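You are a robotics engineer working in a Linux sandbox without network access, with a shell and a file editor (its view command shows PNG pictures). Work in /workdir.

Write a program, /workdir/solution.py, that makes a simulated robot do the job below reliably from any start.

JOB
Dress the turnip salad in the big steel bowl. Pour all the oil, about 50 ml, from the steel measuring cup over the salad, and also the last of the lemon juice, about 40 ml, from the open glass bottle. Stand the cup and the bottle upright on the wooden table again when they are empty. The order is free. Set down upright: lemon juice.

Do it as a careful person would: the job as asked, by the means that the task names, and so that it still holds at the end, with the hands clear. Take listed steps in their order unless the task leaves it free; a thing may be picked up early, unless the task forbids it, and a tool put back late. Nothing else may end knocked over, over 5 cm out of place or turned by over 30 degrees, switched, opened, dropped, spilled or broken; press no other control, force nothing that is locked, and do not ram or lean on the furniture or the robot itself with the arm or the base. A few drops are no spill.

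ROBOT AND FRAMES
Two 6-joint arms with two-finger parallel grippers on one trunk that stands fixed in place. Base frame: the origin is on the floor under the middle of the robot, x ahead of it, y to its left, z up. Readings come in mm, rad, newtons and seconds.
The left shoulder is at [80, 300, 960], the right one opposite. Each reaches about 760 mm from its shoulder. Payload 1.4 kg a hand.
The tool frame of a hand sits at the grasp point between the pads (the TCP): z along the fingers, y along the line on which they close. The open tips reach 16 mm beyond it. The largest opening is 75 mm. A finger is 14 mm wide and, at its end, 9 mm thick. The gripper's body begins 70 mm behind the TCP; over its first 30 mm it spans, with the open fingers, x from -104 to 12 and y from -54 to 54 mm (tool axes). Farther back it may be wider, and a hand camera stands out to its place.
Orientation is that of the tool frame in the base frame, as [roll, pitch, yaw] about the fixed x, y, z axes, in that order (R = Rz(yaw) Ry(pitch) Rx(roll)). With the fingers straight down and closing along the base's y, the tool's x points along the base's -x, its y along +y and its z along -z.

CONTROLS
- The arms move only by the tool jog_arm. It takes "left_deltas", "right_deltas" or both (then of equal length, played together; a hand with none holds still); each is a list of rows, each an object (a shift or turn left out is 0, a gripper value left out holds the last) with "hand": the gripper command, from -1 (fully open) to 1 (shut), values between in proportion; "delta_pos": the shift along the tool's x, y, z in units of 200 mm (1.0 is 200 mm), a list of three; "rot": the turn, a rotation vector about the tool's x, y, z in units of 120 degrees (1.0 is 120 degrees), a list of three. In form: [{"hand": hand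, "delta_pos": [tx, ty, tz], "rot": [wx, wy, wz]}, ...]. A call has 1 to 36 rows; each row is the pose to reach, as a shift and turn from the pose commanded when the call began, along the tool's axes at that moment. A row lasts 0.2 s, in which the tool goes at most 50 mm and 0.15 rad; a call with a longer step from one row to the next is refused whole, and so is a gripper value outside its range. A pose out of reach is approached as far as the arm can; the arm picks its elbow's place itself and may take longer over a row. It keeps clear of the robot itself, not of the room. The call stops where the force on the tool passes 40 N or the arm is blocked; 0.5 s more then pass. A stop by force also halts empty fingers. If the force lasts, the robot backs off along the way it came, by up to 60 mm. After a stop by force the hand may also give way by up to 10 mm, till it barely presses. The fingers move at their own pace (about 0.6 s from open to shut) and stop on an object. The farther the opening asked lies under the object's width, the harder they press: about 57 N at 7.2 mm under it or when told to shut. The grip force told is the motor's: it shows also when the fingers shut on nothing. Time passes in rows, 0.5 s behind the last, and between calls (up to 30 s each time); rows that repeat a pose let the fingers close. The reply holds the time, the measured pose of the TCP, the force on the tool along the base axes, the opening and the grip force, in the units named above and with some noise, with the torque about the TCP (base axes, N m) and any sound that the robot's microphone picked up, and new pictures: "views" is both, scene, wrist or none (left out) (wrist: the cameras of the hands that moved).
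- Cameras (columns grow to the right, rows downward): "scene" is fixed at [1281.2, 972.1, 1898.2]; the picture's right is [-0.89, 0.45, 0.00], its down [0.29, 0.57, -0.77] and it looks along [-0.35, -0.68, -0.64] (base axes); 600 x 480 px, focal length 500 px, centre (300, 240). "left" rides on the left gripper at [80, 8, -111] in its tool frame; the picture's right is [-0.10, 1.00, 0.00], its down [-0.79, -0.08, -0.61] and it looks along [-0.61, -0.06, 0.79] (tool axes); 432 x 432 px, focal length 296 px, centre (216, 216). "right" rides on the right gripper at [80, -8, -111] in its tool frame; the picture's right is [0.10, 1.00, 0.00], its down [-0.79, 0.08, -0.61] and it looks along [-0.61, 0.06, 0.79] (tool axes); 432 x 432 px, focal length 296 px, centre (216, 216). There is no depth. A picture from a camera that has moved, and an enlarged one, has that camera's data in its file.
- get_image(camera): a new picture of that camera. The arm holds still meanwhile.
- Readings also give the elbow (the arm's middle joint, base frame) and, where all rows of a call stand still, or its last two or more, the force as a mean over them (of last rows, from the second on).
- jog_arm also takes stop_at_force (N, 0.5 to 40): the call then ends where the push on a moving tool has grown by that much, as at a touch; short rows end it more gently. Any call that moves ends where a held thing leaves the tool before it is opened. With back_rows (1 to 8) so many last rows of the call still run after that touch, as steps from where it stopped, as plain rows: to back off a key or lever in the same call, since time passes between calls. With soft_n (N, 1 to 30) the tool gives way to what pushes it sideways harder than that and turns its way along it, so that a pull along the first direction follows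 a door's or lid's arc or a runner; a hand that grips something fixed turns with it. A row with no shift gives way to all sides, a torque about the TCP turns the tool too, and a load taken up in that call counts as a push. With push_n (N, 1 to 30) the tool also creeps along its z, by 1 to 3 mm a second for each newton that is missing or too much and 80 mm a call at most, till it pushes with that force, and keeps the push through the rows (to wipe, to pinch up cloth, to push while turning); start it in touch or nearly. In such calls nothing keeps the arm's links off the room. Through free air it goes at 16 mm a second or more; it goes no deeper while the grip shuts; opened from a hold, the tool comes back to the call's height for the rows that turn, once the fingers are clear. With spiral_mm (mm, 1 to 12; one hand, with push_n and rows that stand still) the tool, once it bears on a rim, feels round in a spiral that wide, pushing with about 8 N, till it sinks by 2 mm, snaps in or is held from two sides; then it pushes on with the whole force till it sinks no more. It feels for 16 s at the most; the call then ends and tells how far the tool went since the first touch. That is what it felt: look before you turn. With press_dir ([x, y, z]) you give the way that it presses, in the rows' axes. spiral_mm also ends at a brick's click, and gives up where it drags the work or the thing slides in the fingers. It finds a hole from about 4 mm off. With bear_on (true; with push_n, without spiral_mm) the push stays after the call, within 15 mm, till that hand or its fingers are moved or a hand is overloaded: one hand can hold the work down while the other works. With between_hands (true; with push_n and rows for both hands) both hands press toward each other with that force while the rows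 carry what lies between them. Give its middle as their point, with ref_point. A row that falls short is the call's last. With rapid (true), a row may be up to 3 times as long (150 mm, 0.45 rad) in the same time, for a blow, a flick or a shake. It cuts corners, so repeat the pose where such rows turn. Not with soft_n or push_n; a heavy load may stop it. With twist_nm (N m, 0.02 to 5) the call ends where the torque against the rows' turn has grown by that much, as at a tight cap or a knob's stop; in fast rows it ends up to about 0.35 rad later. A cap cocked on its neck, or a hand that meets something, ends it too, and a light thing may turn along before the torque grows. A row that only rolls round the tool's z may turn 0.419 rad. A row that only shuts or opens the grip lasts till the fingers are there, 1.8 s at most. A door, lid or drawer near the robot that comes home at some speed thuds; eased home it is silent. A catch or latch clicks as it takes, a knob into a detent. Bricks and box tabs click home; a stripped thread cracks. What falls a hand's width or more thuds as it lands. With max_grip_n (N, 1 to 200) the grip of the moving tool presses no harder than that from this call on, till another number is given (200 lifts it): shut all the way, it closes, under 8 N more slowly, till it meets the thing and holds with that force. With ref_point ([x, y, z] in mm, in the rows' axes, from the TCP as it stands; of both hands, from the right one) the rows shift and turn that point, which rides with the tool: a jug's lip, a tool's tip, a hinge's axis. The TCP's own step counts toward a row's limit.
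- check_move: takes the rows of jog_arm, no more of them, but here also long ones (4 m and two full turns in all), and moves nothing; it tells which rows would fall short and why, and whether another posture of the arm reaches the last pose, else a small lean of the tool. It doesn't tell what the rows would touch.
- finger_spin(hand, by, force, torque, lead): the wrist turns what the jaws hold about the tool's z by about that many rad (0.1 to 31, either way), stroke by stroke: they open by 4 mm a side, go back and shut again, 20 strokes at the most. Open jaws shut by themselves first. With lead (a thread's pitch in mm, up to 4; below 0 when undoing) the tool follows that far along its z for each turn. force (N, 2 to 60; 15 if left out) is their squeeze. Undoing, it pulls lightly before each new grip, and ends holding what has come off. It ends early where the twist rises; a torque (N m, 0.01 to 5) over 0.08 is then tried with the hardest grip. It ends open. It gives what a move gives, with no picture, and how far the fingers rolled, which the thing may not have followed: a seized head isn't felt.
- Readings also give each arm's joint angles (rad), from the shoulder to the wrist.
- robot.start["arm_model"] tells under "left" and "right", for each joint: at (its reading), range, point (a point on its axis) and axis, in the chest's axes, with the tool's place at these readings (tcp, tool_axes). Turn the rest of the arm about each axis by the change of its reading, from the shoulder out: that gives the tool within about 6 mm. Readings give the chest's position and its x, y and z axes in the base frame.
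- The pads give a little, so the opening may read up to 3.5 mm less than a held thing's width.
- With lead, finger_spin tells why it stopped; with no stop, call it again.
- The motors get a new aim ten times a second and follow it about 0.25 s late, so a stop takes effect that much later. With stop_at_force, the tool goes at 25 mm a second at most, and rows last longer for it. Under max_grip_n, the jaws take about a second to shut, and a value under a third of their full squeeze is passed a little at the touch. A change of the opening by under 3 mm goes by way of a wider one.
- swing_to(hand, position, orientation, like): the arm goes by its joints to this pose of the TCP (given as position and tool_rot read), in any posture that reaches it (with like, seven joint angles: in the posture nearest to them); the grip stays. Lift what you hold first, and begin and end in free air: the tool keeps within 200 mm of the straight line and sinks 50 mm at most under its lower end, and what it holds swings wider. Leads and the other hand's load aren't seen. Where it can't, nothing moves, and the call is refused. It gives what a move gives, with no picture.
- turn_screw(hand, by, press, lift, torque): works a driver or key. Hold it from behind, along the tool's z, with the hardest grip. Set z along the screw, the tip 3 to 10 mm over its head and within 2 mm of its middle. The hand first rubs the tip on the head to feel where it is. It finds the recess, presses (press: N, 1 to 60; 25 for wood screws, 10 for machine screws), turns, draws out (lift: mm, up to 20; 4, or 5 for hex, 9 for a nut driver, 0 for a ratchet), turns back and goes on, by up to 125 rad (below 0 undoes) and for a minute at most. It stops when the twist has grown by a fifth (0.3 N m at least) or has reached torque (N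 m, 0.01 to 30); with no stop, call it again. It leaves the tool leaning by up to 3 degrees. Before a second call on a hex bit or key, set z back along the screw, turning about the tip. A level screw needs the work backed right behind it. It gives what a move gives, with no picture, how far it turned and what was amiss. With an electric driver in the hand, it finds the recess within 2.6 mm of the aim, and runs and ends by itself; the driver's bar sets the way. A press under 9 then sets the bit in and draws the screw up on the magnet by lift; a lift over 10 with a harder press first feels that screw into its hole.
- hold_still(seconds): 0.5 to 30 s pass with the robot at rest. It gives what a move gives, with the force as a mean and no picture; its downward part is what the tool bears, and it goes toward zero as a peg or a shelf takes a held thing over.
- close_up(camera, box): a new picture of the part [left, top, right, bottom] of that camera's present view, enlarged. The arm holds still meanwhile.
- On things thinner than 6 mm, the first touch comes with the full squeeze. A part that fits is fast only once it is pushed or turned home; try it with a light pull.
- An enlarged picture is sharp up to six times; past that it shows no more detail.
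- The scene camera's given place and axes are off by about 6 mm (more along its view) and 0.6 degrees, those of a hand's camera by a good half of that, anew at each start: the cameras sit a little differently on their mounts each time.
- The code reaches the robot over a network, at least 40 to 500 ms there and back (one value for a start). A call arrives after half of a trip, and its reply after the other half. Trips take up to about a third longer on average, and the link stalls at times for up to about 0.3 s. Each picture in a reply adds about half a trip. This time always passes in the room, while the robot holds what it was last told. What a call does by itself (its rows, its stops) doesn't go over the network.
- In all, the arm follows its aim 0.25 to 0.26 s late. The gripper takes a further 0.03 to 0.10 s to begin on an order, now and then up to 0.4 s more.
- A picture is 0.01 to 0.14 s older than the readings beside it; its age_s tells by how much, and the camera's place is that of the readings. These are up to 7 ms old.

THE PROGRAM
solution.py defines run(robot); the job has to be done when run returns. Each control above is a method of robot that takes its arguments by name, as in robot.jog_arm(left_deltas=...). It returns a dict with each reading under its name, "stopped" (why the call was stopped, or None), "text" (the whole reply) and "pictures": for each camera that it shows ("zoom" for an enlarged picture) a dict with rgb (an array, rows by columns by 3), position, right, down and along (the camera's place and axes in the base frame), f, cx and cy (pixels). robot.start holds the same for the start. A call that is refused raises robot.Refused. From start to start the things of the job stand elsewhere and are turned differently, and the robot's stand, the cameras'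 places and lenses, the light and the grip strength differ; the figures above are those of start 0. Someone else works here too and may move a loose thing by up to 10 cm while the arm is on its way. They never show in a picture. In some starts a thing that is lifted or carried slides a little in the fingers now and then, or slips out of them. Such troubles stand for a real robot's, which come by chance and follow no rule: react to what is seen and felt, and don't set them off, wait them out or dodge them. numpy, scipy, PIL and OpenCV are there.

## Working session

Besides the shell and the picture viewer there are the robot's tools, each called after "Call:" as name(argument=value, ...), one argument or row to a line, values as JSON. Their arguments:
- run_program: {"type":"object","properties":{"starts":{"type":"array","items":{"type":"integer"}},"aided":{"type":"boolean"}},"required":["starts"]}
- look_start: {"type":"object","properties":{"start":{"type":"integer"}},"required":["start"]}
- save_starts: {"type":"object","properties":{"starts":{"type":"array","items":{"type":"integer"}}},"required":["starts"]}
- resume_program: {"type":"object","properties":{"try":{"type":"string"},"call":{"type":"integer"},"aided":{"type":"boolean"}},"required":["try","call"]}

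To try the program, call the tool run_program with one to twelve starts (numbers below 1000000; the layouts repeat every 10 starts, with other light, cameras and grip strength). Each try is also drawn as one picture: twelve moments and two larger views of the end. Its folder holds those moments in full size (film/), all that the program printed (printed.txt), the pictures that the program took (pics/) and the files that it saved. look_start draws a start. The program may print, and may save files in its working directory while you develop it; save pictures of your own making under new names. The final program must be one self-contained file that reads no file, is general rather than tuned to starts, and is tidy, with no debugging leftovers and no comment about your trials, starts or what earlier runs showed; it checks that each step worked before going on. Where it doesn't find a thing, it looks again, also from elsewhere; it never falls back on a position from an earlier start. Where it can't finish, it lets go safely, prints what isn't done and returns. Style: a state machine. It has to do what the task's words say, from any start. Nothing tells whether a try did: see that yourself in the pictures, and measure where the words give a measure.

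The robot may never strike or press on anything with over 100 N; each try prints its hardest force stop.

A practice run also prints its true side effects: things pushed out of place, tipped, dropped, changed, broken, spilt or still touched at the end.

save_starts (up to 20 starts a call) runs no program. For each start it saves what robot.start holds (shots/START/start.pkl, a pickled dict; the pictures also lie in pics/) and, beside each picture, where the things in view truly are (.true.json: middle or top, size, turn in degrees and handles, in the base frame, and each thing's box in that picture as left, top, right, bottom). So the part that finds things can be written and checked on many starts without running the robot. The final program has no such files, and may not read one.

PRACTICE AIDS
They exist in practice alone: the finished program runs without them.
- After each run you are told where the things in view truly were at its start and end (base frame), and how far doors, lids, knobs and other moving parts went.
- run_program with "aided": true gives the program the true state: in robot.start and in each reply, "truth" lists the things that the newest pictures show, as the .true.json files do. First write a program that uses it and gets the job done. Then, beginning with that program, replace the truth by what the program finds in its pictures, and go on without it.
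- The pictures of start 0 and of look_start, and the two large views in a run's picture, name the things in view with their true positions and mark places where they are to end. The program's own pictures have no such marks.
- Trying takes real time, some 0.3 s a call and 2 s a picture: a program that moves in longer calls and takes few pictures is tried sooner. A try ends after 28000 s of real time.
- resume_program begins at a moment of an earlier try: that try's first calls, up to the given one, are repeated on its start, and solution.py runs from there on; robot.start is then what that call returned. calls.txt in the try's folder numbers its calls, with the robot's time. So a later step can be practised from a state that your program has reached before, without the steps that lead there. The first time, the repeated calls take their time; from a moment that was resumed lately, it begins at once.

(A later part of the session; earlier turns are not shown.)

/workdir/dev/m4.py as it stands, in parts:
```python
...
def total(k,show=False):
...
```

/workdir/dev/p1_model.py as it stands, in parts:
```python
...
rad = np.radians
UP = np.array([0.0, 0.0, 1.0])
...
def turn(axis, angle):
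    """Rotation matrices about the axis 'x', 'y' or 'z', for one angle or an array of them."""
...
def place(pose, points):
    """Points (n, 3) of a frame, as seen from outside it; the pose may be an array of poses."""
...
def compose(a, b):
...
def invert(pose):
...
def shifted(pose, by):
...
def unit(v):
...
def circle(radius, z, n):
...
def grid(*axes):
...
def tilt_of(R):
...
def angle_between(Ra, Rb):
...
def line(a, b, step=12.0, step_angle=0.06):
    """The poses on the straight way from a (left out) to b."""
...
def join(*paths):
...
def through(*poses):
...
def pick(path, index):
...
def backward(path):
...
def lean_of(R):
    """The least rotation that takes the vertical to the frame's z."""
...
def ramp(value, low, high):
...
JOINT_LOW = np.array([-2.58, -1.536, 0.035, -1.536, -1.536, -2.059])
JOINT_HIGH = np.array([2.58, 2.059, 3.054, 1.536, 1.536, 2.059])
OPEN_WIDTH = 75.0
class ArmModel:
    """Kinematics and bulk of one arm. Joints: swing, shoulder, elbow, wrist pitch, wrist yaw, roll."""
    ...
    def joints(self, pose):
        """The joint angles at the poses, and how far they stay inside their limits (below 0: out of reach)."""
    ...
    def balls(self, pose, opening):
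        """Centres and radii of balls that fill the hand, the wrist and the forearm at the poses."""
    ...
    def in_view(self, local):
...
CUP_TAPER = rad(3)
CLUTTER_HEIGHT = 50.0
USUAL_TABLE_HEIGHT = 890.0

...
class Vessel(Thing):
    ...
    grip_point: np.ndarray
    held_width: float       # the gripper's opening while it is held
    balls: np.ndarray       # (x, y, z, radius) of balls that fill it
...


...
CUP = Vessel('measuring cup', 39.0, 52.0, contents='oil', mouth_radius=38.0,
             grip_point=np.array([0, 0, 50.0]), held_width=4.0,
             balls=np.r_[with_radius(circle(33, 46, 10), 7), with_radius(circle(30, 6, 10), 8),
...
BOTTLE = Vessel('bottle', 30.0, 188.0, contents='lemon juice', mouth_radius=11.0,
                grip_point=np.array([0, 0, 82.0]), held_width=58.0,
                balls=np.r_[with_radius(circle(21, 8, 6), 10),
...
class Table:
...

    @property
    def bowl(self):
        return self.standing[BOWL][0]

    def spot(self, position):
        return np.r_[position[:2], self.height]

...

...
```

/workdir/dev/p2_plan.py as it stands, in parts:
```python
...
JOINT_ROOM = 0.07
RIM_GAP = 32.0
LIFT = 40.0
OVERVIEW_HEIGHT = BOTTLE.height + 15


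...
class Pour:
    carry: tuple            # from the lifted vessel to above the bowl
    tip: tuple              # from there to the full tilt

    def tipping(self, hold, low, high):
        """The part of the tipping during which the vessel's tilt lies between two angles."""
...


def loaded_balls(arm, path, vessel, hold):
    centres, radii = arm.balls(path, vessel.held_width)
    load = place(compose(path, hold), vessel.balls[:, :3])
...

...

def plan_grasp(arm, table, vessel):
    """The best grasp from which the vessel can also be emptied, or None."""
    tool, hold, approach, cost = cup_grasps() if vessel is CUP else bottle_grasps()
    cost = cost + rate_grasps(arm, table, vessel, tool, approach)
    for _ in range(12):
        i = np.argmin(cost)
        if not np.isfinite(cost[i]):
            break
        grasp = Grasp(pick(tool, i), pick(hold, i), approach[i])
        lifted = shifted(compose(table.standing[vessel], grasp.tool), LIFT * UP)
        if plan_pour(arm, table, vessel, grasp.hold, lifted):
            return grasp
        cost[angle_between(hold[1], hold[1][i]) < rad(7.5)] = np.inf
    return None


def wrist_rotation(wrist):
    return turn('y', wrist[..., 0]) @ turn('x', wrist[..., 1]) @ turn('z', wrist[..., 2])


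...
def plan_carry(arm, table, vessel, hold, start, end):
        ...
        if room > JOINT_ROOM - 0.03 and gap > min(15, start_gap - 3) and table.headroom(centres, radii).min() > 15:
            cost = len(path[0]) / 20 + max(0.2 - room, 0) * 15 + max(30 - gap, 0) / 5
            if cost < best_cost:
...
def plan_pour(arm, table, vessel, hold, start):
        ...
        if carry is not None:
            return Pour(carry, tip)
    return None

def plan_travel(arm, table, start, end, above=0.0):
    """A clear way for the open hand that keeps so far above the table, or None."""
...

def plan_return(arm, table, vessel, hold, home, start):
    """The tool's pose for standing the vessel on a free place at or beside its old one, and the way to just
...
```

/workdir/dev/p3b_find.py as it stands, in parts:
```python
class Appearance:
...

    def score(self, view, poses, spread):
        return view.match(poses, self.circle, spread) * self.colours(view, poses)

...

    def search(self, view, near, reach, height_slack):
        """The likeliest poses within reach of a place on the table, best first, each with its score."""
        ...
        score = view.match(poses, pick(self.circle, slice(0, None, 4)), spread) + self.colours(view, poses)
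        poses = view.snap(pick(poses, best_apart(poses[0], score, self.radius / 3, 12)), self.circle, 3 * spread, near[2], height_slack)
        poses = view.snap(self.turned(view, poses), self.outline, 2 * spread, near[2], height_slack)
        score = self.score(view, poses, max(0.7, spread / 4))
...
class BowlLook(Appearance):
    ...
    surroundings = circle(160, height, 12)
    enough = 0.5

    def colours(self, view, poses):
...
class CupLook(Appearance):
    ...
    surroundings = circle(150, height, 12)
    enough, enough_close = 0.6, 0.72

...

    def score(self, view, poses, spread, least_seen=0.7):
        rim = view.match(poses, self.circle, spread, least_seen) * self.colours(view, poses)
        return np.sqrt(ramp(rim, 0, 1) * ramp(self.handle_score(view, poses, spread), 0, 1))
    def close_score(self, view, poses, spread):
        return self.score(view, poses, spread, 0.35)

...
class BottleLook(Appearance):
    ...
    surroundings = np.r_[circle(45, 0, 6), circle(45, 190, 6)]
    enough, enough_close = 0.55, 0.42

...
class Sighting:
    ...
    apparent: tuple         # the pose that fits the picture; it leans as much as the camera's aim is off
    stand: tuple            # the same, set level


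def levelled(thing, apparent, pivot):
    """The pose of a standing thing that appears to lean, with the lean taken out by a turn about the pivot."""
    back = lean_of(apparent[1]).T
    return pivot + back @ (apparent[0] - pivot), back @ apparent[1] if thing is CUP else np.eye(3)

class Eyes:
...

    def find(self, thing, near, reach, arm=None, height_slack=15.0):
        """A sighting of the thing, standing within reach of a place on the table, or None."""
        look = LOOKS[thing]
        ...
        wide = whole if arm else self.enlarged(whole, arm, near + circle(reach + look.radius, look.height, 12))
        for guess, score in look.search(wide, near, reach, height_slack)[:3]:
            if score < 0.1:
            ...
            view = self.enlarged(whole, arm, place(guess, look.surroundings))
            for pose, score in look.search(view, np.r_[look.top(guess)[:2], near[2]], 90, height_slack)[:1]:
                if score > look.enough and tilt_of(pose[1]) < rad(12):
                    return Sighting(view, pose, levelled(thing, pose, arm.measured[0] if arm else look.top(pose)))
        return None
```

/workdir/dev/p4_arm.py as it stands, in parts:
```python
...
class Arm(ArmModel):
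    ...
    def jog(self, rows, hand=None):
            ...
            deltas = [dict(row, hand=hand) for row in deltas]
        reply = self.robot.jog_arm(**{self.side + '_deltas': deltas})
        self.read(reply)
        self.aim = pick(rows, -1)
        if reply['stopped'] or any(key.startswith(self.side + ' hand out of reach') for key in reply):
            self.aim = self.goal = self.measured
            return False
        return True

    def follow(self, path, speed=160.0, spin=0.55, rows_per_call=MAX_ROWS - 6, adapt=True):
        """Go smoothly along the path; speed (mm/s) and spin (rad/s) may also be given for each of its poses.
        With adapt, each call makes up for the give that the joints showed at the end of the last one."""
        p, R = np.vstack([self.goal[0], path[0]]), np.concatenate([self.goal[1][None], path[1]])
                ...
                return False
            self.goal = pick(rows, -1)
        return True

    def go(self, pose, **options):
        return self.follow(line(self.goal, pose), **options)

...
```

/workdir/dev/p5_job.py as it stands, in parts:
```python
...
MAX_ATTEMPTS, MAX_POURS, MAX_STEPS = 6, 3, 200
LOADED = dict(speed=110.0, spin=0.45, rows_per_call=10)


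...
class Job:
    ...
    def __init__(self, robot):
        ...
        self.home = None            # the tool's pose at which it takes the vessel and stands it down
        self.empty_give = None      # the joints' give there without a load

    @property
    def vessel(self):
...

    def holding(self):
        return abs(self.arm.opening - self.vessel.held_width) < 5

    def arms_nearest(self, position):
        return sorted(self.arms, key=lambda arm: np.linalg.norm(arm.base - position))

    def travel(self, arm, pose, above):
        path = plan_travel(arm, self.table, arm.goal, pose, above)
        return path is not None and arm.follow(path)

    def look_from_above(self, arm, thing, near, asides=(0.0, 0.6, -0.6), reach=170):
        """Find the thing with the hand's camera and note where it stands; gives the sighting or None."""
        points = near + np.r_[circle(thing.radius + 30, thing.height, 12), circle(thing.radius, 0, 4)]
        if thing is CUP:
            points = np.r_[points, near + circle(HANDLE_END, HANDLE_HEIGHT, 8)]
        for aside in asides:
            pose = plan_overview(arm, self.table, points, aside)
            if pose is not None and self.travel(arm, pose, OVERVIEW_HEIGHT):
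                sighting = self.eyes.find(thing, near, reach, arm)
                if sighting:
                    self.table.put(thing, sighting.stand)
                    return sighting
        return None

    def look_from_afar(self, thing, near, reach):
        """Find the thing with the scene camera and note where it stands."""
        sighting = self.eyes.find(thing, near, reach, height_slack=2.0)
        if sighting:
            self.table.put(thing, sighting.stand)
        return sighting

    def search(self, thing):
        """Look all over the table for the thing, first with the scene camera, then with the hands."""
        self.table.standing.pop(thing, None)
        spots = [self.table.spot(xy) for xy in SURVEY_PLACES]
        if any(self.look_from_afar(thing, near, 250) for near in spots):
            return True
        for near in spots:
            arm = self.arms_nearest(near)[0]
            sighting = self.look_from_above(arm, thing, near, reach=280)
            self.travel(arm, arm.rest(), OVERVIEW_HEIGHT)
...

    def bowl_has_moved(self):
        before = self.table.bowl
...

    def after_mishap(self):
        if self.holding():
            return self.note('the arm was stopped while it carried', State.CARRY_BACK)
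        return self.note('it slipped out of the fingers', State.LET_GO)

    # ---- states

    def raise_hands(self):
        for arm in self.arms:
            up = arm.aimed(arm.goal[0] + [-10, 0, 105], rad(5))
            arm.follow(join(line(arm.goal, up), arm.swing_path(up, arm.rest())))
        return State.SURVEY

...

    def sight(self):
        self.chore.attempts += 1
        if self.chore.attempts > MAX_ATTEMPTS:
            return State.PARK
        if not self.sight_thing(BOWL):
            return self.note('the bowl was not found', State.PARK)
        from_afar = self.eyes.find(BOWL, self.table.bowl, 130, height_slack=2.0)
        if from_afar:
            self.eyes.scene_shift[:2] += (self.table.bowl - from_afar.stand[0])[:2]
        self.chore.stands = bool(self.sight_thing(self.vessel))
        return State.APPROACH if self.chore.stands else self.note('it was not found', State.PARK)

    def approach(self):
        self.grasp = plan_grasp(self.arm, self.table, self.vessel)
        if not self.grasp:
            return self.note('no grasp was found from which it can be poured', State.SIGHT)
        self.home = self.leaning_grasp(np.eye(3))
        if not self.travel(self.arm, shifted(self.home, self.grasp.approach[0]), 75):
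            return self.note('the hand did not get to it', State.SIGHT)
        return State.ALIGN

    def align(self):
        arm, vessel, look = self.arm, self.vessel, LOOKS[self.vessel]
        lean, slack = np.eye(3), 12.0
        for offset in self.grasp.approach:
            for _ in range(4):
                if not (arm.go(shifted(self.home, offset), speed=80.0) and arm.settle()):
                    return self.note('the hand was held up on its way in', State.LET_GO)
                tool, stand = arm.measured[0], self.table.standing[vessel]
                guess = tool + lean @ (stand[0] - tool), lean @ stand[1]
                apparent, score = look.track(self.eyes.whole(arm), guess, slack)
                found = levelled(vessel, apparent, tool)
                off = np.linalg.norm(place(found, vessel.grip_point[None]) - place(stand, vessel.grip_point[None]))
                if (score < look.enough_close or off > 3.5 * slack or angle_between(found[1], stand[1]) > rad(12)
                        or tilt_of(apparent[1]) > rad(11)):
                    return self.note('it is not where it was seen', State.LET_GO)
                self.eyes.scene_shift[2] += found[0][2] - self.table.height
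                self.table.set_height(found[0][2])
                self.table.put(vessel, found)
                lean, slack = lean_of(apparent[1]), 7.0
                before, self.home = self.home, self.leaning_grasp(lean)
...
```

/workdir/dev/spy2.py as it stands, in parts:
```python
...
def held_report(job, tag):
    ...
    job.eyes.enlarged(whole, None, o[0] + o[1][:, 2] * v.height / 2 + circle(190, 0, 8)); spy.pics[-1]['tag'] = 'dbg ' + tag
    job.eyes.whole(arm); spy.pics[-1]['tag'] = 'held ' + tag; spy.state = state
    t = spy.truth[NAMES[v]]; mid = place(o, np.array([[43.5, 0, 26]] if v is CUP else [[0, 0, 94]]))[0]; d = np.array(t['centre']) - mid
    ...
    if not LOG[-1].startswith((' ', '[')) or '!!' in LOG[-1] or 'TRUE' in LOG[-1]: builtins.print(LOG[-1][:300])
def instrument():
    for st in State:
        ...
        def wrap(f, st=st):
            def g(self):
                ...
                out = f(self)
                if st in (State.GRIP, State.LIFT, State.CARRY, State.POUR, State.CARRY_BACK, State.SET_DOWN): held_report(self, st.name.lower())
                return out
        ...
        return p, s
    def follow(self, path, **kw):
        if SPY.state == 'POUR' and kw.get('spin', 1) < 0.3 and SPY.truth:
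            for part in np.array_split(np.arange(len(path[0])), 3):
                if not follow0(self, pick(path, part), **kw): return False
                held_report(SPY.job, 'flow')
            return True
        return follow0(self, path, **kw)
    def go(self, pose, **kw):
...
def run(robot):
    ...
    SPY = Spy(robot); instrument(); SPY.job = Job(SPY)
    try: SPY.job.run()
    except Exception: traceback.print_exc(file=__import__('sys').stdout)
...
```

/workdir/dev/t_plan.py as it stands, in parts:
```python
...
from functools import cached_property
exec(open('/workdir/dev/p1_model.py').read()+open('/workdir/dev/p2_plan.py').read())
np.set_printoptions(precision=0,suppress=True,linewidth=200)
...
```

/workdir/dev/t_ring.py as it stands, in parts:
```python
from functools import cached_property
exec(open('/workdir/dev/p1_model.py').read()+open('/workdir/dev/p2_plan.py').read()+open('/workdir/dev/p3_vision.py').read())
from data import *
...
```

View /workdir/v/a.png

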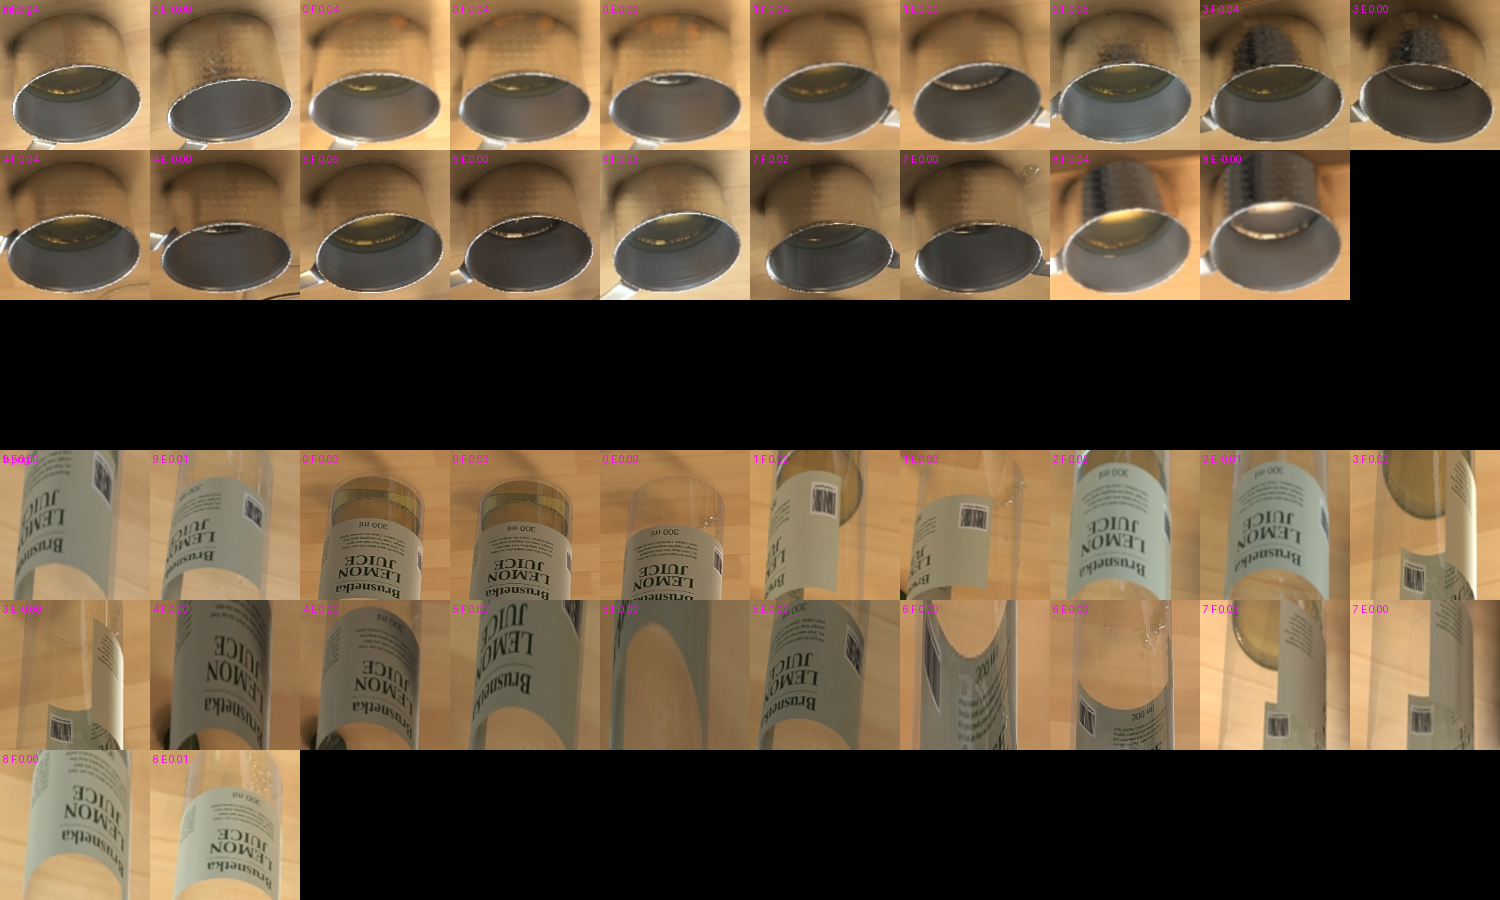

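```bash
cd /workdir/dev; python - <<'EOF'
def sub(path, pairs):
    s=open(path).read()
    for a,b in pairs:
        assert a in s,(path,a[:60])
        s=s.replace(a,b)
    open(path,'w').write(s)
def between(path,a,b,new):
    s=open(path).read(); i=s.index(a); j=s.index(b,i) if b else len(s)
    open(path,'w').write(s[:i]+new+s[j:])

sub('p2_plan.py',[("RIM_GAP = 32.0","RIM_GAP = 42.0"),
("""    tip: tuple              # from there to the full tilt
""","""    tip: tuple              # from there to the full tilt
    cost: float
"""),
("return Pour(carry, tip)","return Pour(carry, tip, total[i])"),
("cost = len(path[0]) / 20 + max(0.2 - room, 0) * 15 + max(30 - gap, 0) / 5",
 "cost = len(path[0]) / 20 + max(0.2 - room, 0) * 15 + max(30 - gap, 0) / 5 + turned + (pull + push) / 60"),
])
between('p2_plan.py','def plan_grasp','def wrist_rotation','''def plan_grasp(arm, table, vessel):
    """The grasp that is best for taking the vessel and for emptying it, or None."""
    tool, hold, approach, cost = cup_grasps() if vessel is CUP else bottle_grasps()
    cost = cost + rate_grasps(arm, table, vessel, tool, approach)
    options = []
    for _ in range(12):
        i = np.argmin(cost)
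        if not np.isfinite(cost[i]) or len(options) == 4:
            break
        grasp = Grasp(pick(tool, i), pick(hold, i), approach[i])
        lifted = shifted(compose(table.standing[vessel], grasp.tool), LIFT * UP)
        pour = plan_pour(arm, table, vessel, grasp.hold, lifted)
        if pour:
            options.append((cost[i] + pour.cost / 5, grasp))
        cost[angle_between(hold[1], hold[1][i]) < rad(25 if pour else 10)] = np.inf
    return min(options, key=lambda option: option[0])[1] if options else None


''')
between('p2_plan.py','def plan_travel','def plan_return','''def plan_travel(arm, table, start, end):
    """A way for the open hand that keeps as clear of the table and of each thing as its ends allow, or None."""
    def gaps(path):
        centres, radii = arm.balls(path, OPEN_WIDTH)
        things = [gaps_to(thing, pose, centres, radii).min() for thing, pose in table.standing.items()]
        return np.array(things + [table.headroom(centres, radii).min() - table.unknown_height])

    raised = [np.array([0, -lean, -fold, lean + fold, 0, 0]) for lean, fold in ((0.25, 0), (0.3, 0.25), (0.6, 0))]
    qa, qb = arm.joints(start)[0], arm.joints(end)[0]
    vias = [[]] + [[q + lift] for lift in raised for q in (qb, qa, (qa + qb) / 2)] + [[qa + lift, qb + lift] for lift in raised]
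    paths = []
    for via in vias:
        poses = [start] + [arm.pose(np.clip(q, JOINT_LOW + 0.12, JOINT_HIGH - 0.12)) for q in via] + [end]
        paths.append(join(*[arm.swing_path(a, b) for a, b in zip(poses, poses[1:])]))
    for wanted in (80, 50, 25):
        need = np.minimum(np.minimum(gaps(start), gaps(end)) - 3, wanted)
        for path in paths:
            if (gaps(path) > need).all():
                return path
    return None


def plan_overview(arm, table, points, aside=0.0):
    """A pose well clear of everything from which the hand's camera shows the points, or None.
    It looks from the side of the shoulder, turned by aside."""
    middle = points.mean(0)
    distance, slope, veer, nod = grid(np.arange(200, 481, 35), rad(np.arange(15, 71, 5)), rad(np.arange(-45, 46, 15)),
                                      rad([14, 19, 24]))
    heading = turn('z', np.arctan2(*(middle - arm.base)[1::-1]) + aside + veer)
    eye = middle - distance[:, None] * (heading @ turn('y', slope))[..., 0]
    R = heading @ turn('y', np.pi / 2 + slope + nod)
    poses = eye - R @ arm.camera[0], R
    local = place(invert(compose(poses, arm.camera)), points)
    centres, radii = arm.balls(poses, OPEN_WIDTH)
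    room = arm.joints(poses)[1]
    # The hand's true aim is off by some degrees, so the points should stay in view with the camera nodding.
    seen = np.mean([arm.in_view(local @ turn('x', error)).mean(-1) for error in rad([-6, 0, 6])], axis=0)
    gap = table.clearance(centres, radii)
    cost = 16 * (1 - seen) + distance / 100 + np.maximum(0.2 - room, 0) * 8 + np.abs(veer) - 3 * slope + ramp(gap, 130, 70) * 2
    usable = (room > JOINT_ROOM) & (gap > 70) & (table.headroom(centres, radii) > table.unknown_height + 50) & (seen > 0.4)
    return pick(poses, np.argmin(np.where(usable, cost, np.inf))) if usable.any() else None


''')
sub('p2_plan.py',[("OVERVIEW_HEIGHT = BOTTLE.height + 15\n","")])
sub('p1_model.py',[('''    def spot(self, position):''','''    @property
    def unknown_height(self):
        """How tall the things may be whose places are not known."""
        return max([CLUTTER_HEIGHT] + [thing.height for thing in (BOWL, CUP, BOTTLE) if thing not in self.standing])

    def spot(self, position):'''),
("    held_width: float       # the gripper's opening while it is held","    held_width: tuple       # the least and the greatest opening of the gripper while it is held well"),
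("held_width=4.0","held_width=(1.0, 10.0)"),("held_width=58.0","held_width=(55.0, 62.0)")])
s=open('p2_plan.py').read().replace("vessel.held_width)","vessel.held_width[1])"); open('p2_plan.py','w').write(s)

sub('p4_arm.py',[("""        reply = self.robot.jog_arm(**{self.side + '_deltas': deltas})
        self.read(reply)
        self.aim = pick(rows, -1)
        if reply['stopped'] or any(key.startswith(self.side + ' hand out of reach') for key in reply):
            self.aim = self.goal = self.measured
            return False
        return True
""","""        give = self.give(self.measured)
        reply = self.robot.jog_arm(**{self.side + '_deltas': deltas})
        self.read(reply)
        if not reply['stopped'] and 'out of reach' not in reply['text']:
            self.aim = pick(rows, -1)
            return True
        self.goal = self.measured
        self.aim = self.goal if 'now the measured one' in reply['text'] else self.pose(self.joints(self.goal)[0] + give)
        return False
"""),
("rows_per_call=MAX_ROWS - 6, adapt=True):","rows_per_call=MAX_ROWS - 6, adapt=True, as_long_as=None):"),
('''"""Go smoothly along the path; speed (mm/s) and spin (rad/s) may also be given for each of its poses.
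        With adapt, each call makes up for the give that the joints showed at the end of the last one."""''',
'''"""Go smoothly along the path at speed (mm/s) and spin (rad/s) at most; tells whether it got to the end.
        With adapt, each call makes up for the give that the joints showed at the end of the last one.
        The test as_long_as is made after each call."""'''),
("""            self.goal = pick(rows, -1)
        return True
""","""            self.goal = pick(rows, -1)
            if as_long_as and not as_long_as():
                return False
        return True
""")])

sub('p3b_find.py',[("def find(self, thing, near, reach, arm=None, height_slack=15.0):","def find(self, thing, near, reach, arm=None):"),
("look.search(wide, near, reach, height_slack)","look.search(wide, near, reach)"),
("near[2]], 90, height_slack)[:1]:","near[2]], 90)[:1]:"),
("def search(self, view, near, reach, height_slack):","def search(self, view, near, reach):"),
("3 * spread, near[2], height_slack)","3 * spread, near[2], 15)"),("2 * spread, near[2], height_slack)","2 * spread, near[2], 15)"),
("""                if score > look.enough and tilt_of(pose[1]) < rad(12):
                    return Sighting(view, pose, levelled(thing, pose, arm.measured[0] if arm else look.top(pose)))
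""","""                stand = levelled(thing, pose, arm.measured[0] if arm else look.top(pose))
                likely = tilt_of(pose[1]) < rad(12) and np.linalg.norm(stand[0] - near) < reach + 50
                if likely and score > (look.enough_by_hand if arm else look.enough):
                    return Sighting(view, pose, stand)
"""),
("    enough = 0.5\n","    enough, enough_by_hand = 0.5, 0.5\n"),
("enough, enough_close = 0.6, 0.72","enough, enough_by_hand, enough_close = 0.6, 0.75, 0.5"),
("enough, enough_close = 0.55, 0.42","enough, enough_by_hand, enough_close = 0.55, 0.55, 0.42"),
("    def score(self, view, poses, spread, least_seen=0.7):\n        rim = view.match(poses, self.circle, spread, least_seen) * self.colours(view, poses)",
 "    def score(self, view, poses, spread):\n        rim = view.match(poses, self.circle, spread) * self.colours(view, poses)"),
("        return self.score(view, poses, spread, 0.35)","        return view.match(poses, self.close_outline, spread, 0.3) * self.colours(view, poses)"),
("""    stand: tuple            # the same, set level
""","""    stand: tuple            # the same, set level

    def on_table(self, thing, height):
        \"\"\"The stand, moved along the line of sight until it is on a table of this height.\"\"\"
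        ray = LOOKS[thing].top(self.stand) - self.view.pose[0]
        return shifted(self.stand, ray * (height - self.stand[0][2]) / ray[2])
""")])

between('p5_job.py','    def holding(self):','    def bowl_has_moved','''    def holding(self):
        return self.vessel.held_width[0] <= self.arm.opening <= self.vessel.held_width[1]

    def arms_nearest(self, position):
        return sorted(self.arms, key=lambda arm: np.linalg.norm(arm.base - position))

    def travel(self, arm, pose):
        path = plan_travel(arm, self.table, arm.goal, pose)
        return path is not None and arm.follow(path)

    def bear(self, path, speed=70.0, spin=0.45):
        """Take the vessel gently along the path, as long as it is held well."""
        return self.arm.follow(path, speed, spin, rows_per_call=10, as_long_as=self.holding)

    def look_from_above(self, arm, thing, near, reach=170):
        """Find the thing with the hand's camera, from one side after another, and note where it stands."""
        points = near + np.r_[circle(thing.radius + 20, thing.height, 8), circle(thing.radius + 20, 0, 0 if thing is BOWL else 8)]
        if thing is CUP and thing in self.table.standing:
            points = np.r_[points, place(self.table.standing[CUP], CupLook.handle[0][::12])]
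        for aside in (0.0, 0.7, -0.7):
            pose = plan_overview(arm, self.table, points, aside)
            if pose is not None and self.travel(arm, pose):
                sighting = self.eyes.find(thing, near, reach, arm)
                if sighting:
                    self.table.put(thing, sighting.stand)
                    return sighting
        return None

    def look_from_afar(self, thing, near, reach):
        """Find the thing with the scene camera and note where it stands."""
        sighting = self.eyes.find(thing, near, reach)
        if sighting:
            self.table.put(thing, sighting.on_table(thing, self.table.height))
        return sighting

    def search(self, thing):
        """Look all over the table for the thing, first with the scene camera, then with the hands."""
        self.table.standing.pop(thing, None)
        spots = [self.table.spot(xy) for xy in SURVEY_PLACES]
        if any(self.look_from_afar(thing, near, 250) for near in spots):
            return True
        for near in spots:
            arm = self.arms_nearest(near)[0]
            sighting = self.look_from_above(arm, thing, near, reach=250)
            self.travel(arm, arm.rest())
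            if sighting:
                return True
        return False

''')
between('p5_job.py','    def after_mishap','    # ---- states','''    def after_mishap(self):
        """What to do when a move with the vessel has ended early: it is never let go of in the air."""
        arm = self.arm
        if arm.opening < CUP.held_width[0]:
            return self.note('it slipped out of the fingers', State.LET_GO)
        if self.vessel is BOTTLE and not self.holding():
            self.slid = np.interp(arm.opening, *BOTTLE_SHOULDER) - BOTTLE.grip_point[2]
        over_home = np.linalg.norm((arm.measured[0] - self.home[0])[:2]) < 25
        trouble = 'the arm was stopped' if self.holding() else 'it has slid in the fingers'
        return self.note(trouble, State.SET_DOWN if over_home else State.CARRY_BACK)

''')
sub('p1_model.py',[("CLUTTER_HEIGHT = 50.0\n","BOTTLE_SHOULDER = ((25, 35, 50, 57), (175, 152, 132, 115))      # its widths, and the heights where it has them\nCLUTTER_HEIGHT = 50.0\n")])
between('p5_job.py','    def sight(self):',None,'''    def sight(self):
        self.chore.attempts += 1
        if self.chore.attempts > MAX_ATTEMPTS:
            return State.PARK
        if not self.sight_thing(BOWL):
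            return self.note('the bowl was not found', State.PARK)
        from_afar = self.eyes.find(BOWL, self.table.bowl, 130)
        if from_afar:
            self.eyes.scene_shift += self.table.bowl - from_afar.on_table(BOWL, self.table.height)[0]
        self.chore.stands = bool(self.sight_thing(self.vessel))
        return State.APPROACH if self.chore.stands else self.note('it was not found', State.PARK)

    def approach(self):
        self.grasp = plan_grasp(self.arm, self.table, self.vessel)
        if not self.grasp:
            return self.note('no grasp was found from which it can be poured', State.SIGHT)
        self.home = self.leaning_grasp(np.eye(3))
        if not self.travel(self.arm, shifted(self.home, self.grasp.approach[0])):
            return self.note('the hand did not get to it', State.SIGHT)
        return State.ALIGN

    def align(self):
        arm, vessel, look = self.arm, self.vessel, LOOKS[self.vessel]
        lean, slack = np.eye(3), 14.0
        for offset in self.grasp.approach:
            for _ in range(4):
                if not (arm.go(shifted(self.home, offset), speed=80.0) and arm.settle(within=3.0)):
                    return self.note('the hand was held up on its way in', State.LET_GO)
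                tool, stand = arm.measured[0], self.table.standing[vessel]
                guess = tool + lean @ (stand[0] - tool), lean @ stand[1]
                apparent, score = look.track(self.eyes.whole(arm), guess, slack)
                found = levelled(vessel, apparent, tool)
                if (score < look.enough_close or np.linalg.norm(found[0] - stand[0]) > 3.5 * slack
                        or angle_between(found[1], stand[1]) > rad(15) or tilt_of(apparent[1]) > rad(11)):
                    return self.note('it is not where it was seen', State.LET_GO)
                self.eyes.scene_shift[2] += found[0][2] - self.table.height
                self.table.set_height(found[0][2])
                self.table.put(vessel, (found[0], stand[1]))
                lean, slack = lean_of(apparent[1]), 7.0
                before, self.home = self.home, self.leaning_grasp(lean)
                if np.linalg.norm(self.home[0] - before[0]) < 6 and angle_between(self.home[1], before[1]) < rad(4):
                    break
            else:
                return self.note('the pictures of it do not agree', State.LET_GO)
        return State.GRIP

    def grip(self):
        arm = self.arm
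        if not (arm.follow(through(arm.goal, shifted(self.home, self.grasp.approach[-1]), self.home), speed=50.0)
                and arm.settle()):
            return self.note('the hand was held up on its way in', State.LET_GO)
        self.empty_give, self.slid, self.plan = arm.give(arm.measured), 0.0, None
        arm.grip(shut=True)
        return State.LIFT if self.holding() else self.note('the fingers missed it', State.LET_GO)

    def lift(self):
        self.chore.stands = False
        return State.CARRY if self.bear(line(self.arm.goal, shifted(self.home, LIFT * UP))) else self.after_mishap()

    def carry(self):
        arm, vessel = self.arm, self.vessel
        self.bowl_has_moved()
        plan = plan_pour(arm, self.table, vessel, self.grasp.hold, arm.goal)
        if plan is None:
            return self.note('no way was found to pour it', State.CARRY_BACK)
        self.plan = plan
        for leg in (plan.carry, plan.tipping(self.grasp.hold, 0, vessel.flow_tilt - rad(10))):
            if not self.bear(leg):
                return self.after_mishap()
            if self.bowl_has_moved():
                return self.note('the bowl has moved', State.CARRY)
        return State.POUR

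    def pour(self):
        arm, vessel, tip = self.arm, self.vessel, self.plan.tip
        tipped = self.bear(self.plan.tipping(self.grasp.hold, vessel.flow_tilt - rad(10), np.pi), spin=0.22)
        if tipped:
            self.robot.hold_still(seconds=vessel.drain_seconds)
            self.chore.pours += 1
        reached = np.argmin(angle_between(tip[1], arm.goal[1]))
        upright = arm.follow(backward(pick(tip, slice(reached + 1))), 110.0, 0.5, rows_per_call=12)
        return State.CARRY_BACK if tipped and upright and self.holding() else self.after_mishap()

    def carry_back(self):
        arm, vessel = self.arm, self.vessel
        self.bowl_has_moved()
        hold = compose(self.grasp.hold, (-self.slid * UP, np.eye(3)))
        way = plan_return(arm, self.table, vessel, hold, shifted(self.home, self.slid * UP), arm.goal)
        if way:
            self.home, path = shifted(way[0], -self.slid * UP), way[1]
        else:
            path = shifted(backward(self.plan.carry), self.slid * UP) if self.plan else line(arm.goal, arm.goal)
        arm.follow(path, 90.0, 0.45, rows_per_call=12)
        return State.SET_DOWN if arm.opening >= CUP.held_width[0] else self.after_mishap()

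    def set_down(self):
        arm = self.arm
        if not self.slid and arm.goal[0][2] > self.home[0][2] + LIFT - 5:
            arm.go(shifted(self.home, (LIFT - 10) * UP), speed=50.0)
        if not arm.lower_to_touch(self.home[0][2] - 25):
            self.note('the table was not felt under it', None)
        arm.relax(self.empty_give)
        self.table.put(self.vessel, levelled(self.vessel, compose(self.home, self.grasp.hold), self.home[0]))
        return State.LET_GO

    def let_go(self):
        arm = self.arm
        arm.grip(shut=False)
        start = arm.goal
        arm.follow(through(start, *[shifted(start, offset) for offset in self.grasp.approach[::-1]]), speed=70.0)
        return State.INSPECT if self.chore.pours else State.SIGHT

    def inspect(self):
        sighting = self.sight_thing(self.vessel)
        self.chore.stands = bool(sighting)
        if not sighting:
            return self.note('it was not found again', State.PARK)
        look = LOOKS[self.vessel]
        print('      liquid', look.liquid(sighting.view, sighting.apparent))
        self.chore.empty = True
        return State.PARK

    def park(self):
        self.travel(self.arm, self.arm.rest())
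        return State.NEXT_VESSEL


def run(robot):
    Job(robot).run()
''')
sub('p5_job.py',[("LOADED = dict(speed=110.0, spin=0.45, rows_per_call=10)\n",""),
("        self.empty_give = None      # the joints' give there without a load\n","        self.empty_give = None      # the joints' give there without a load\n        self.slid = 0.0             # how far the bottle has slid down in the fingers\n")])
sub('spy2.py',[("def find(self, thing, near, reach, arm=None, height_slack=15.0):\n        s = find0(self, thing, near, reach, arm, height_slack)","def find(self, thing, near, reach, arm=None):\n        s = find0(self, thing, near, reach, arm)"),
("""    def follow(self, path, **kw):
        if SPY.state == 'POUR' and kw.get('spin', 1) < 0.3 and SPY.truth:""","""    def follow(self, path, *a, **kw):
        if SPY.state == 'POUR' and a[1] < 0.3 and SPY.truth:"""),
("follow0(self, pick(path, part), **kw)","follow0(self, pick(path, part), *a, **kw)"),("return follow0(self, path, **kw)","return follow0(self, path, *a, **kw)"),
("    job.eyes.whole(arm); spy.pics[-1]['tag'] = 'held ' + tag; spy.state = state","    if tag in HELD_PICS: job.eyes.whole(arm); spy.pics[-1]['tag'] = 'held ' + tag\n    spy.state = state"),
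("if st in (State.GRIP, State.LIFT, State.CARRY, State.POUR, State.CARRY_BACK, State.SET_DOWN): held_report","if st.name in REPORT: held_report"),
("def instrument():","HELD_PICS = ('lift',)\nREPORT = ('GRIP', 'LIFT', 'CARRY', 'CARRY_BACK', 'SET_DOWN')\nONLY = None\ndef instrument():"),
("    try: SPY.job.run()","    if ONLY: SPY.job.waiting = SPY.job.chores = [c for c in SPY.job.chores if c.vessel is ONLY]\n    try: SPY.job.run()")])
EOF
cat > build.sh <<'EOF'
#!/bin/sh
# build.sh [dev [CUP|BOTTLE]]
cd /workdir/dev
cat p1_model.py p2_plan.py p3_vision.py p3b_find.py p4_arm.py p5_job.py > ../solution.py
[ "$1" = dev ] && cat spy2.py >> ../solution.py
[ -n "$2" ] && echo "ONLY = $2" >> ../solution.py
python -m py_compile ../solution.py && rm -rf ../__pycache__ && wc -l ../solution.py
EOF
cat > t_over.py <<'EOF'
from t_plan import *
exec(open('/workdir/dev/p3_vision.py').read()+open('/workdir/dev/p3b_find.py').read())
for thing,side,ys in ((CUP,'left',(150,300,450)),(BOTTLE,'right',(-200,-330,-480)),(BOWL,'left',(-150,0)),(BOWL,'right',(-100,80))):
    arm=ArmModel(side)
    for y in ys:
        out=[]
        for x in (420,460,520,600,700):
            t=layout(0); t.put(BOWL,(np.array([560,-30,0.]),np.eye(3))); near=np.array([x,y,890.]); t.put(thing,(near,turn('z',-1.2)))
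            P=near+np.r_[circle(thing.radius+20,thing.height,8),circle(thing.radius+20,0,0 if thing is BOWL else 8)]
            if thing is CUP: P=np.r_[P,place(t.standing[CUP],CupLook.handle[0][::12])]
            p=plan_overview(arm,t,P)
            if p is None: out.append('none'); continue
            cam=compose(p,arm.camera); seen=arm.in_view(place(invert(cam),P)).mean(); d=P.mean(0)-cam[0]
            out.append('s%.2f d%3.0f el%2.0f h%3.0f g%3.0f %s'%(seen,np.linalg.norm(d),np.degrees(np.arcsin(-unit(d)[2])),t.headroom(*arm.balls(p,75)),t.clearance(*arm.balls(p,75)),'T' if plan_travel(arm,t,arm.rest(),p) is not None else 'x'))
        print(thing.name[:6],side[0],y,' | '.join(out))
EOF
python t_over.py; python t_plan.py
```

```text
measur l 150 s1.00 d305 el50 h173 g125 T | s1.00 d305 el45 h155 g113 T | s1.00 d340 el40 h169 g143 T | s1.00 d410 el35 h208 g138 T | s1.00 d410 el30 h190 g127 T
measur l 300 s1.00 d305 el50 h173 g125 T | s1.00 d305 el50 h173 g125 T | s1.00 d305 el45 h155 g114 T | s1.00 d340 el40 h180 g130 T | s1.00 d340 el30 h155 g144 T
measur l 450 s1.00 d305 el50 h173 g127 T | s1.00 d340 el45 h191 g157 T | s1.00 d340 el45 h191 g157 T | s1.00 d340 el40 h180 g155 T | s1.00 d340 el25 h141 g150 T
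bottle r -200 s1.00 d375 el25 h207 g181 T | s1.00 d375 el30 h224 g173 T | s1.00 d375 el30 h224 g173 T | s1.00 d375 el30 h224 g136 T | s1.00 d410 el25 h221 g147 T
bottle r -330 s1.00 d340 el30 h206 g140 T | s1.00 d375 el30 h224 g173 T | s1.00 d375 el30 h224 g173 T | s1.00 d375 el30 h224 g173 T | s1.00 d375 el25 h207 g181 T
bottle r -480 s1.00 d375 el30 h224 g173 T | s1.00 d375 el30 h224 g173 T | s1.00 d375 el30 h224 g173 T | s1.00 d375 el30 h224 g173 T | s1.00 d375 el25 h207 g181 T
salad  l -150 s1.00 d375 el20 h233 g138 T | s1.00 d375 el15 h203 g130 T | s1.00 d375 el20 h233 g138 T | s1.00 d375 el15 h203 g130 T | s1.00 d375 el15 h203 g130 T
salad  l 0 s1.00 d375 el20 h233 g138 T | s1.00 d410 el25 h253 g168 T | s1.00 d410 el25 h253 g168 T | s1.00 d375 el20 h233 g138 T | s1.00 d375 el15 h203 g130 T
salad  r -100 s1.00 d375 el20 h233 g138 T | s1.00 d375 el20 h233 g138 T | s1.00 d375 el20 h233 g138 T | s1.00 d375 el15 h203 g130 T | s1.00 d375 el15 h203 g130 T
salad  r 80 s1.00 d375 el20 h233 g138 T | s1.00 d375 el20 h233 g138 T | s1.00 d375 el20 h233 g138 T | s1.00 d375 el15 h203 g130 T | s1.00 d375 el15 h203 g130 T
0 measur grasp [135.   0.   5.] az -70.0 lean 45.0 gap 95.0 own 39.0 room 0.63 | pour [128.  -8.   0.] [ 68. -32. -92.] tilt [  8. 116.] lip [86. 75. 59. 45. 60.] room 0.27 0.10 36 4.7s
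1 measur grasp [135.  -0.  -5.] az 38.0 lean 45.0 gap 202.0 own 39.0 room 1.07 | pour [135.  -8. -10.] [68. 32. 92.] tilt [  1. 116.] lip [86. 71. 54. 44.] room 0.35 0.31 38 12.5s
2 measur grasp [143.  28.  37.] az -38.0 lean 45.0 gap 166.0 own 39.0 room 1.02 | pour [128.   0.  -0.] [ 68. -32. -92.] tilt [  8. 116.] lip [86. 74. 59. 46. 60.] room 0.28 0.09 35 5.9s
3 measur grasp [137.  16.  21.] az -38.0 lean 45.0 gap 126.0 own 39.0 room 0.93 | pour [135.  -8.  -0.] [ 68. -32. -92.] tilt [  3. 116.] lip [86. 73. 57. 45. 63.] room 0.26 0.22 32 4.3s
4 measur grasp [157.  40.  61.] az -38.0 lean 45.0 gap 237.0 own 39.0 room 0.82 | pour [135.   8.  10.] [ 68. -32. -92.] tilt [  1. 116.] lip [86. 71. 54. 44.] room 0.18 0.24 44 5.2s
5 measur grasp [140.  23.  29.] az -46.0 lean 45.0 gap 148.0 own 39.0 room 1.07 | pour [135. -16. -10.] [  75.  -40. -102.] tilt [  2. 116.] lip [86. 73. 57. 44. 68.] room 0.44 0.26 37 6.2s
6 measur grasp [135.   1.   5.] az -46.0 lean 45.0 gap 154.0 own 39.0 room 1.07 | pour [135. -16. -10.] [ 68. -32. -92.] tilt [  2. 116.] lip [86. 71. 56. 44. 66.] room 0.26 0.25 38 4.7s
7 measur grasp [136. -12. -16.] az 38.0 lean 45.0 gap 47.0 own 39.0 room 1.02 | pour [135.  -8. -10.] [68. 32. 92.] tilt [  1. 116.] lip [86. 71. 54. 44.] room 0.31 0.30 24 10.4s
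8 measur grasp [143.  27.  35.] az -38.0 lean 45.0 gap 170.0 own 39.0 room 0.89 | pour [135. -16. -10.] [ 68. -32. -92.] tilt [  2. 116.] lip [86. 70. 54. 44. 59.] room 0.38 0.21 36 8.1s
9 measur grasp [135.   1.   5.] az -62.0 lean 45.0 gap 62.0 own 39.0 room 1.07 | pour [142. -32. -31.] [ 68. -32. -92.] tilt [  3. 116.] lip [86. 71. 53. 43. 59.] room 0.27 0.27 31 5.6s
0 bottle grasp [115.  -0.  -0.] az 0.0 lean 65.0 gap 140.0 own 9.0 room 1.13 | pour [128.  48.  31.] [158.  80. -81.] tilt [  1. 134.] lip [93. 75. 66.] room 0.45 0.08 38 3.4s
1 bottle grasp [115.   1.   0.] az 0.0 lean 65.0 gap 41.0 own 9.0 room 1.06 | pour [120.  40.  20.] [158.  80. -81.] tilt [  2. 134.] lip [93. 75. 68.] room 0.52 0.14 30 2.4s
2 bottle grasp [115.   3.   1.] az 0.0 lean 65.0 gap 66.0 own 9.0 room 0.88 | pour [120.  24.  10.] [ 135.   72. -112.] tilt [  3. 135.] lip [99. 76. 66.] room 0.50 0.09 25 2.8s
3 bottle grasp [115.   1.   1.] az 0.0 lean 65.0 gap 155.0 own 9.0 room 0.88 | pour [128.  48.  31.] [158.  80. -81.] tilt [  1. 134.] lip [94. 73. 63.] room 0.70 0.14 38 3.2s
4 bottle grasp [119. -28. -14.] az 0.0 lean 65.0 gap 15.0 own 9.0 room 1.04 | pour [113.   0.   0.] [173.  72. -81.] tilt [  2. 134.] lip [92. 65. 54.] room 0.51 0.07 29 2.3s
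5 bottle grasp [143. -58. -48.] az 0.0 lean 65.0 gap 38.0 own 9.0 room 0.52 | pour [120. -40. -20.] [173. -80.  71.] tilt [  2. 137.] lip [93. 73. 59.] room 0.31 0.12 29 2.2s
6 bottle grasp [115.  -2.  -1.] az 0.0 lean 65.0 gap 90.0 own 9.0 room 0.67 | pour [120.  24.  10.] [ 135.   72. -112.] tilt [  3. 135.] lip [99. 73. 61.] room 0.70 0.10 26 3.4s
7 bottle grasp [128. -47. -30.] az 0.0 lean 65.0 gap 45.0 own 9.0 room 0.72 | pour [120. -24. -10.] [135. -72. 112.] tilt [  3. 135.] lip [99. 73. 61.] room 0.49 0.10 23 2.9s
8 bottle grasp [115.  -3.  -1.] az 0.0 lean 65.0 gap 61.0 own 9.0 room 0.93 | pour [120.  24.  10.] [157.  80. -81.] tilt [  3. 134.] lip [94. 75. 69.] room 0.65 0.14 29 2.4s
9 bottle grasp [136. -54. -39.] az 0.0 lean 65.0 gap 44.0 own 9.0 room 0.60 | pour [120. -40. -20.] [158. -80.  81.] tilt [  2. 134.] lip [93. 75. 68.] room 0.24 0.14 27 1.8s
```

```bash
cd /workdir/dev; ./build.sh dev CUP
```

```text
1475 ../solution.py
```

Call:
run_program(
  starts=[6,2,0],
  aided=true,
)

```text
start 6: the program ran to its end; ended at 143 s after 83 calls; force stops 0; side effects: none; picture: runs/011_start6/film.png
truly, at the start (base frame, mm): measuring cup middle [536.0, 310.0, 916.0], turned -46.0 degrees; steel salad bowl middle [570.0, -33.0, 953.0], turned 90.0 degrees; prep table top [896.0, 108.0, 890.0], turned 90.0 degrees; lemon juice bottle middle [471.0, -268.0, 984.0], turned 121.0 degrees; small glass prep bowl middle [703.0, 420.0, 913.0], turned 90.0 degrees; lemon juice bottle cap middle [720.0, -280.0, 901.0], turned 90.0 degrees
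truly, at the end (base frame, mm): measuring cup middle [550.0, 309.0, 916.0], turned -59.0 degrees; steel salad bowl middle [570.0, -33.0, 953.0], turned 91.0 degrees; prep table top [896.0, 108.0, 890.0], turned 90.0 degrees; lemon juice bottle middle [471.0, -268.0, 984.0], turned 121.0 degrees
      TRUE MOVE measuring cup [  2.  -2. -17.] tilt 0
end 83 142.7

start 2: the program ran to its end; ended at 117 s after 80 calls; force stops 0; side effects: none; picture: runs/011_start2/film.png
truly, at the start (base frame, mm): measuring cup middle [485.0, 256.0, 916.0], turned -91.0 degrees; steel salad bowl middle [618.0, -22.0, 953.0], turned 90.0 degrees; prep table top [896.0, 58.0, 890.0], turned 90.0 degrees; lemon juice bottle middle [525.0, -233.0, 984.0], turned -73.0 degrees; small glass prep bowl middle [703.0, 370.0, 913.0], turned 90.0 degrees; lemon juice bottle cap middle [720.0, -330.0, 901.0], turned 90.0 degrees; small glass prep bowl middle [714.0, 473.0, 913.0], turned 130.0 degrees
truly, at the end (base frame, mm): measuring cup middle [495.0, 255.0, 916.0], turned -105.0 degrees; steel salad bowl middle [618.0, -22.0, 953.0], turned 90.0 degrees; prep table top [896.0, 58.0, 890.0], turned 90.0 degrees; lemon juice bottle middle [525.0, -233.0, 984.0], turned -73.0 degrees
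      TRUE MOVE measuring cup [ -1.   3. -11.] tilt 0
end 80 117.4

start 0: the program ran to its end; ended at 156 s after 82 calls; force stops 0; side effects: none; picture: runs/011_start0/film.png
truly, at the start (base frame, mm): measuring cup middle [642.0, 225.0, 916.0], turned -31.0 degrees; steel salad bowl middle [582.0, -75.0, 953.0], turned 85.0 degrees; prep table top [946.0, 58.0, 890.0], turned 90.0 degrees; lemon juice bottle middle [578.0, -412.0, 984.0], turned -101.0 degrees; small glass prep bowl middle [753.0, 370.0, 913.0], turned 90.0 degrees; lemon juice bottle cap middle [770.0, -330.0, 901.0], turned 90.0 degrees; small glass prep bowl middle [764.0, 473.0, 913.0], turned 130.0 degrees; measuring tablespoon middle [832.0, 163.0, 900.0], turned 38.0 degrees
truly, at the end (base frame, mm): measuring cup middle [646.0, 229.0, 916.0], turned -23.0 degrees; steel salad bowl middle [582.0, -75.0, 953.0], turned 85.0 degrees; prep table top [946.0, 58.0, 890.0], turned 90.0 degrees; lemon juice bottle middle [578.0, -412.0, 984.0], turned -101.0 degrees
end 82 155.3
```

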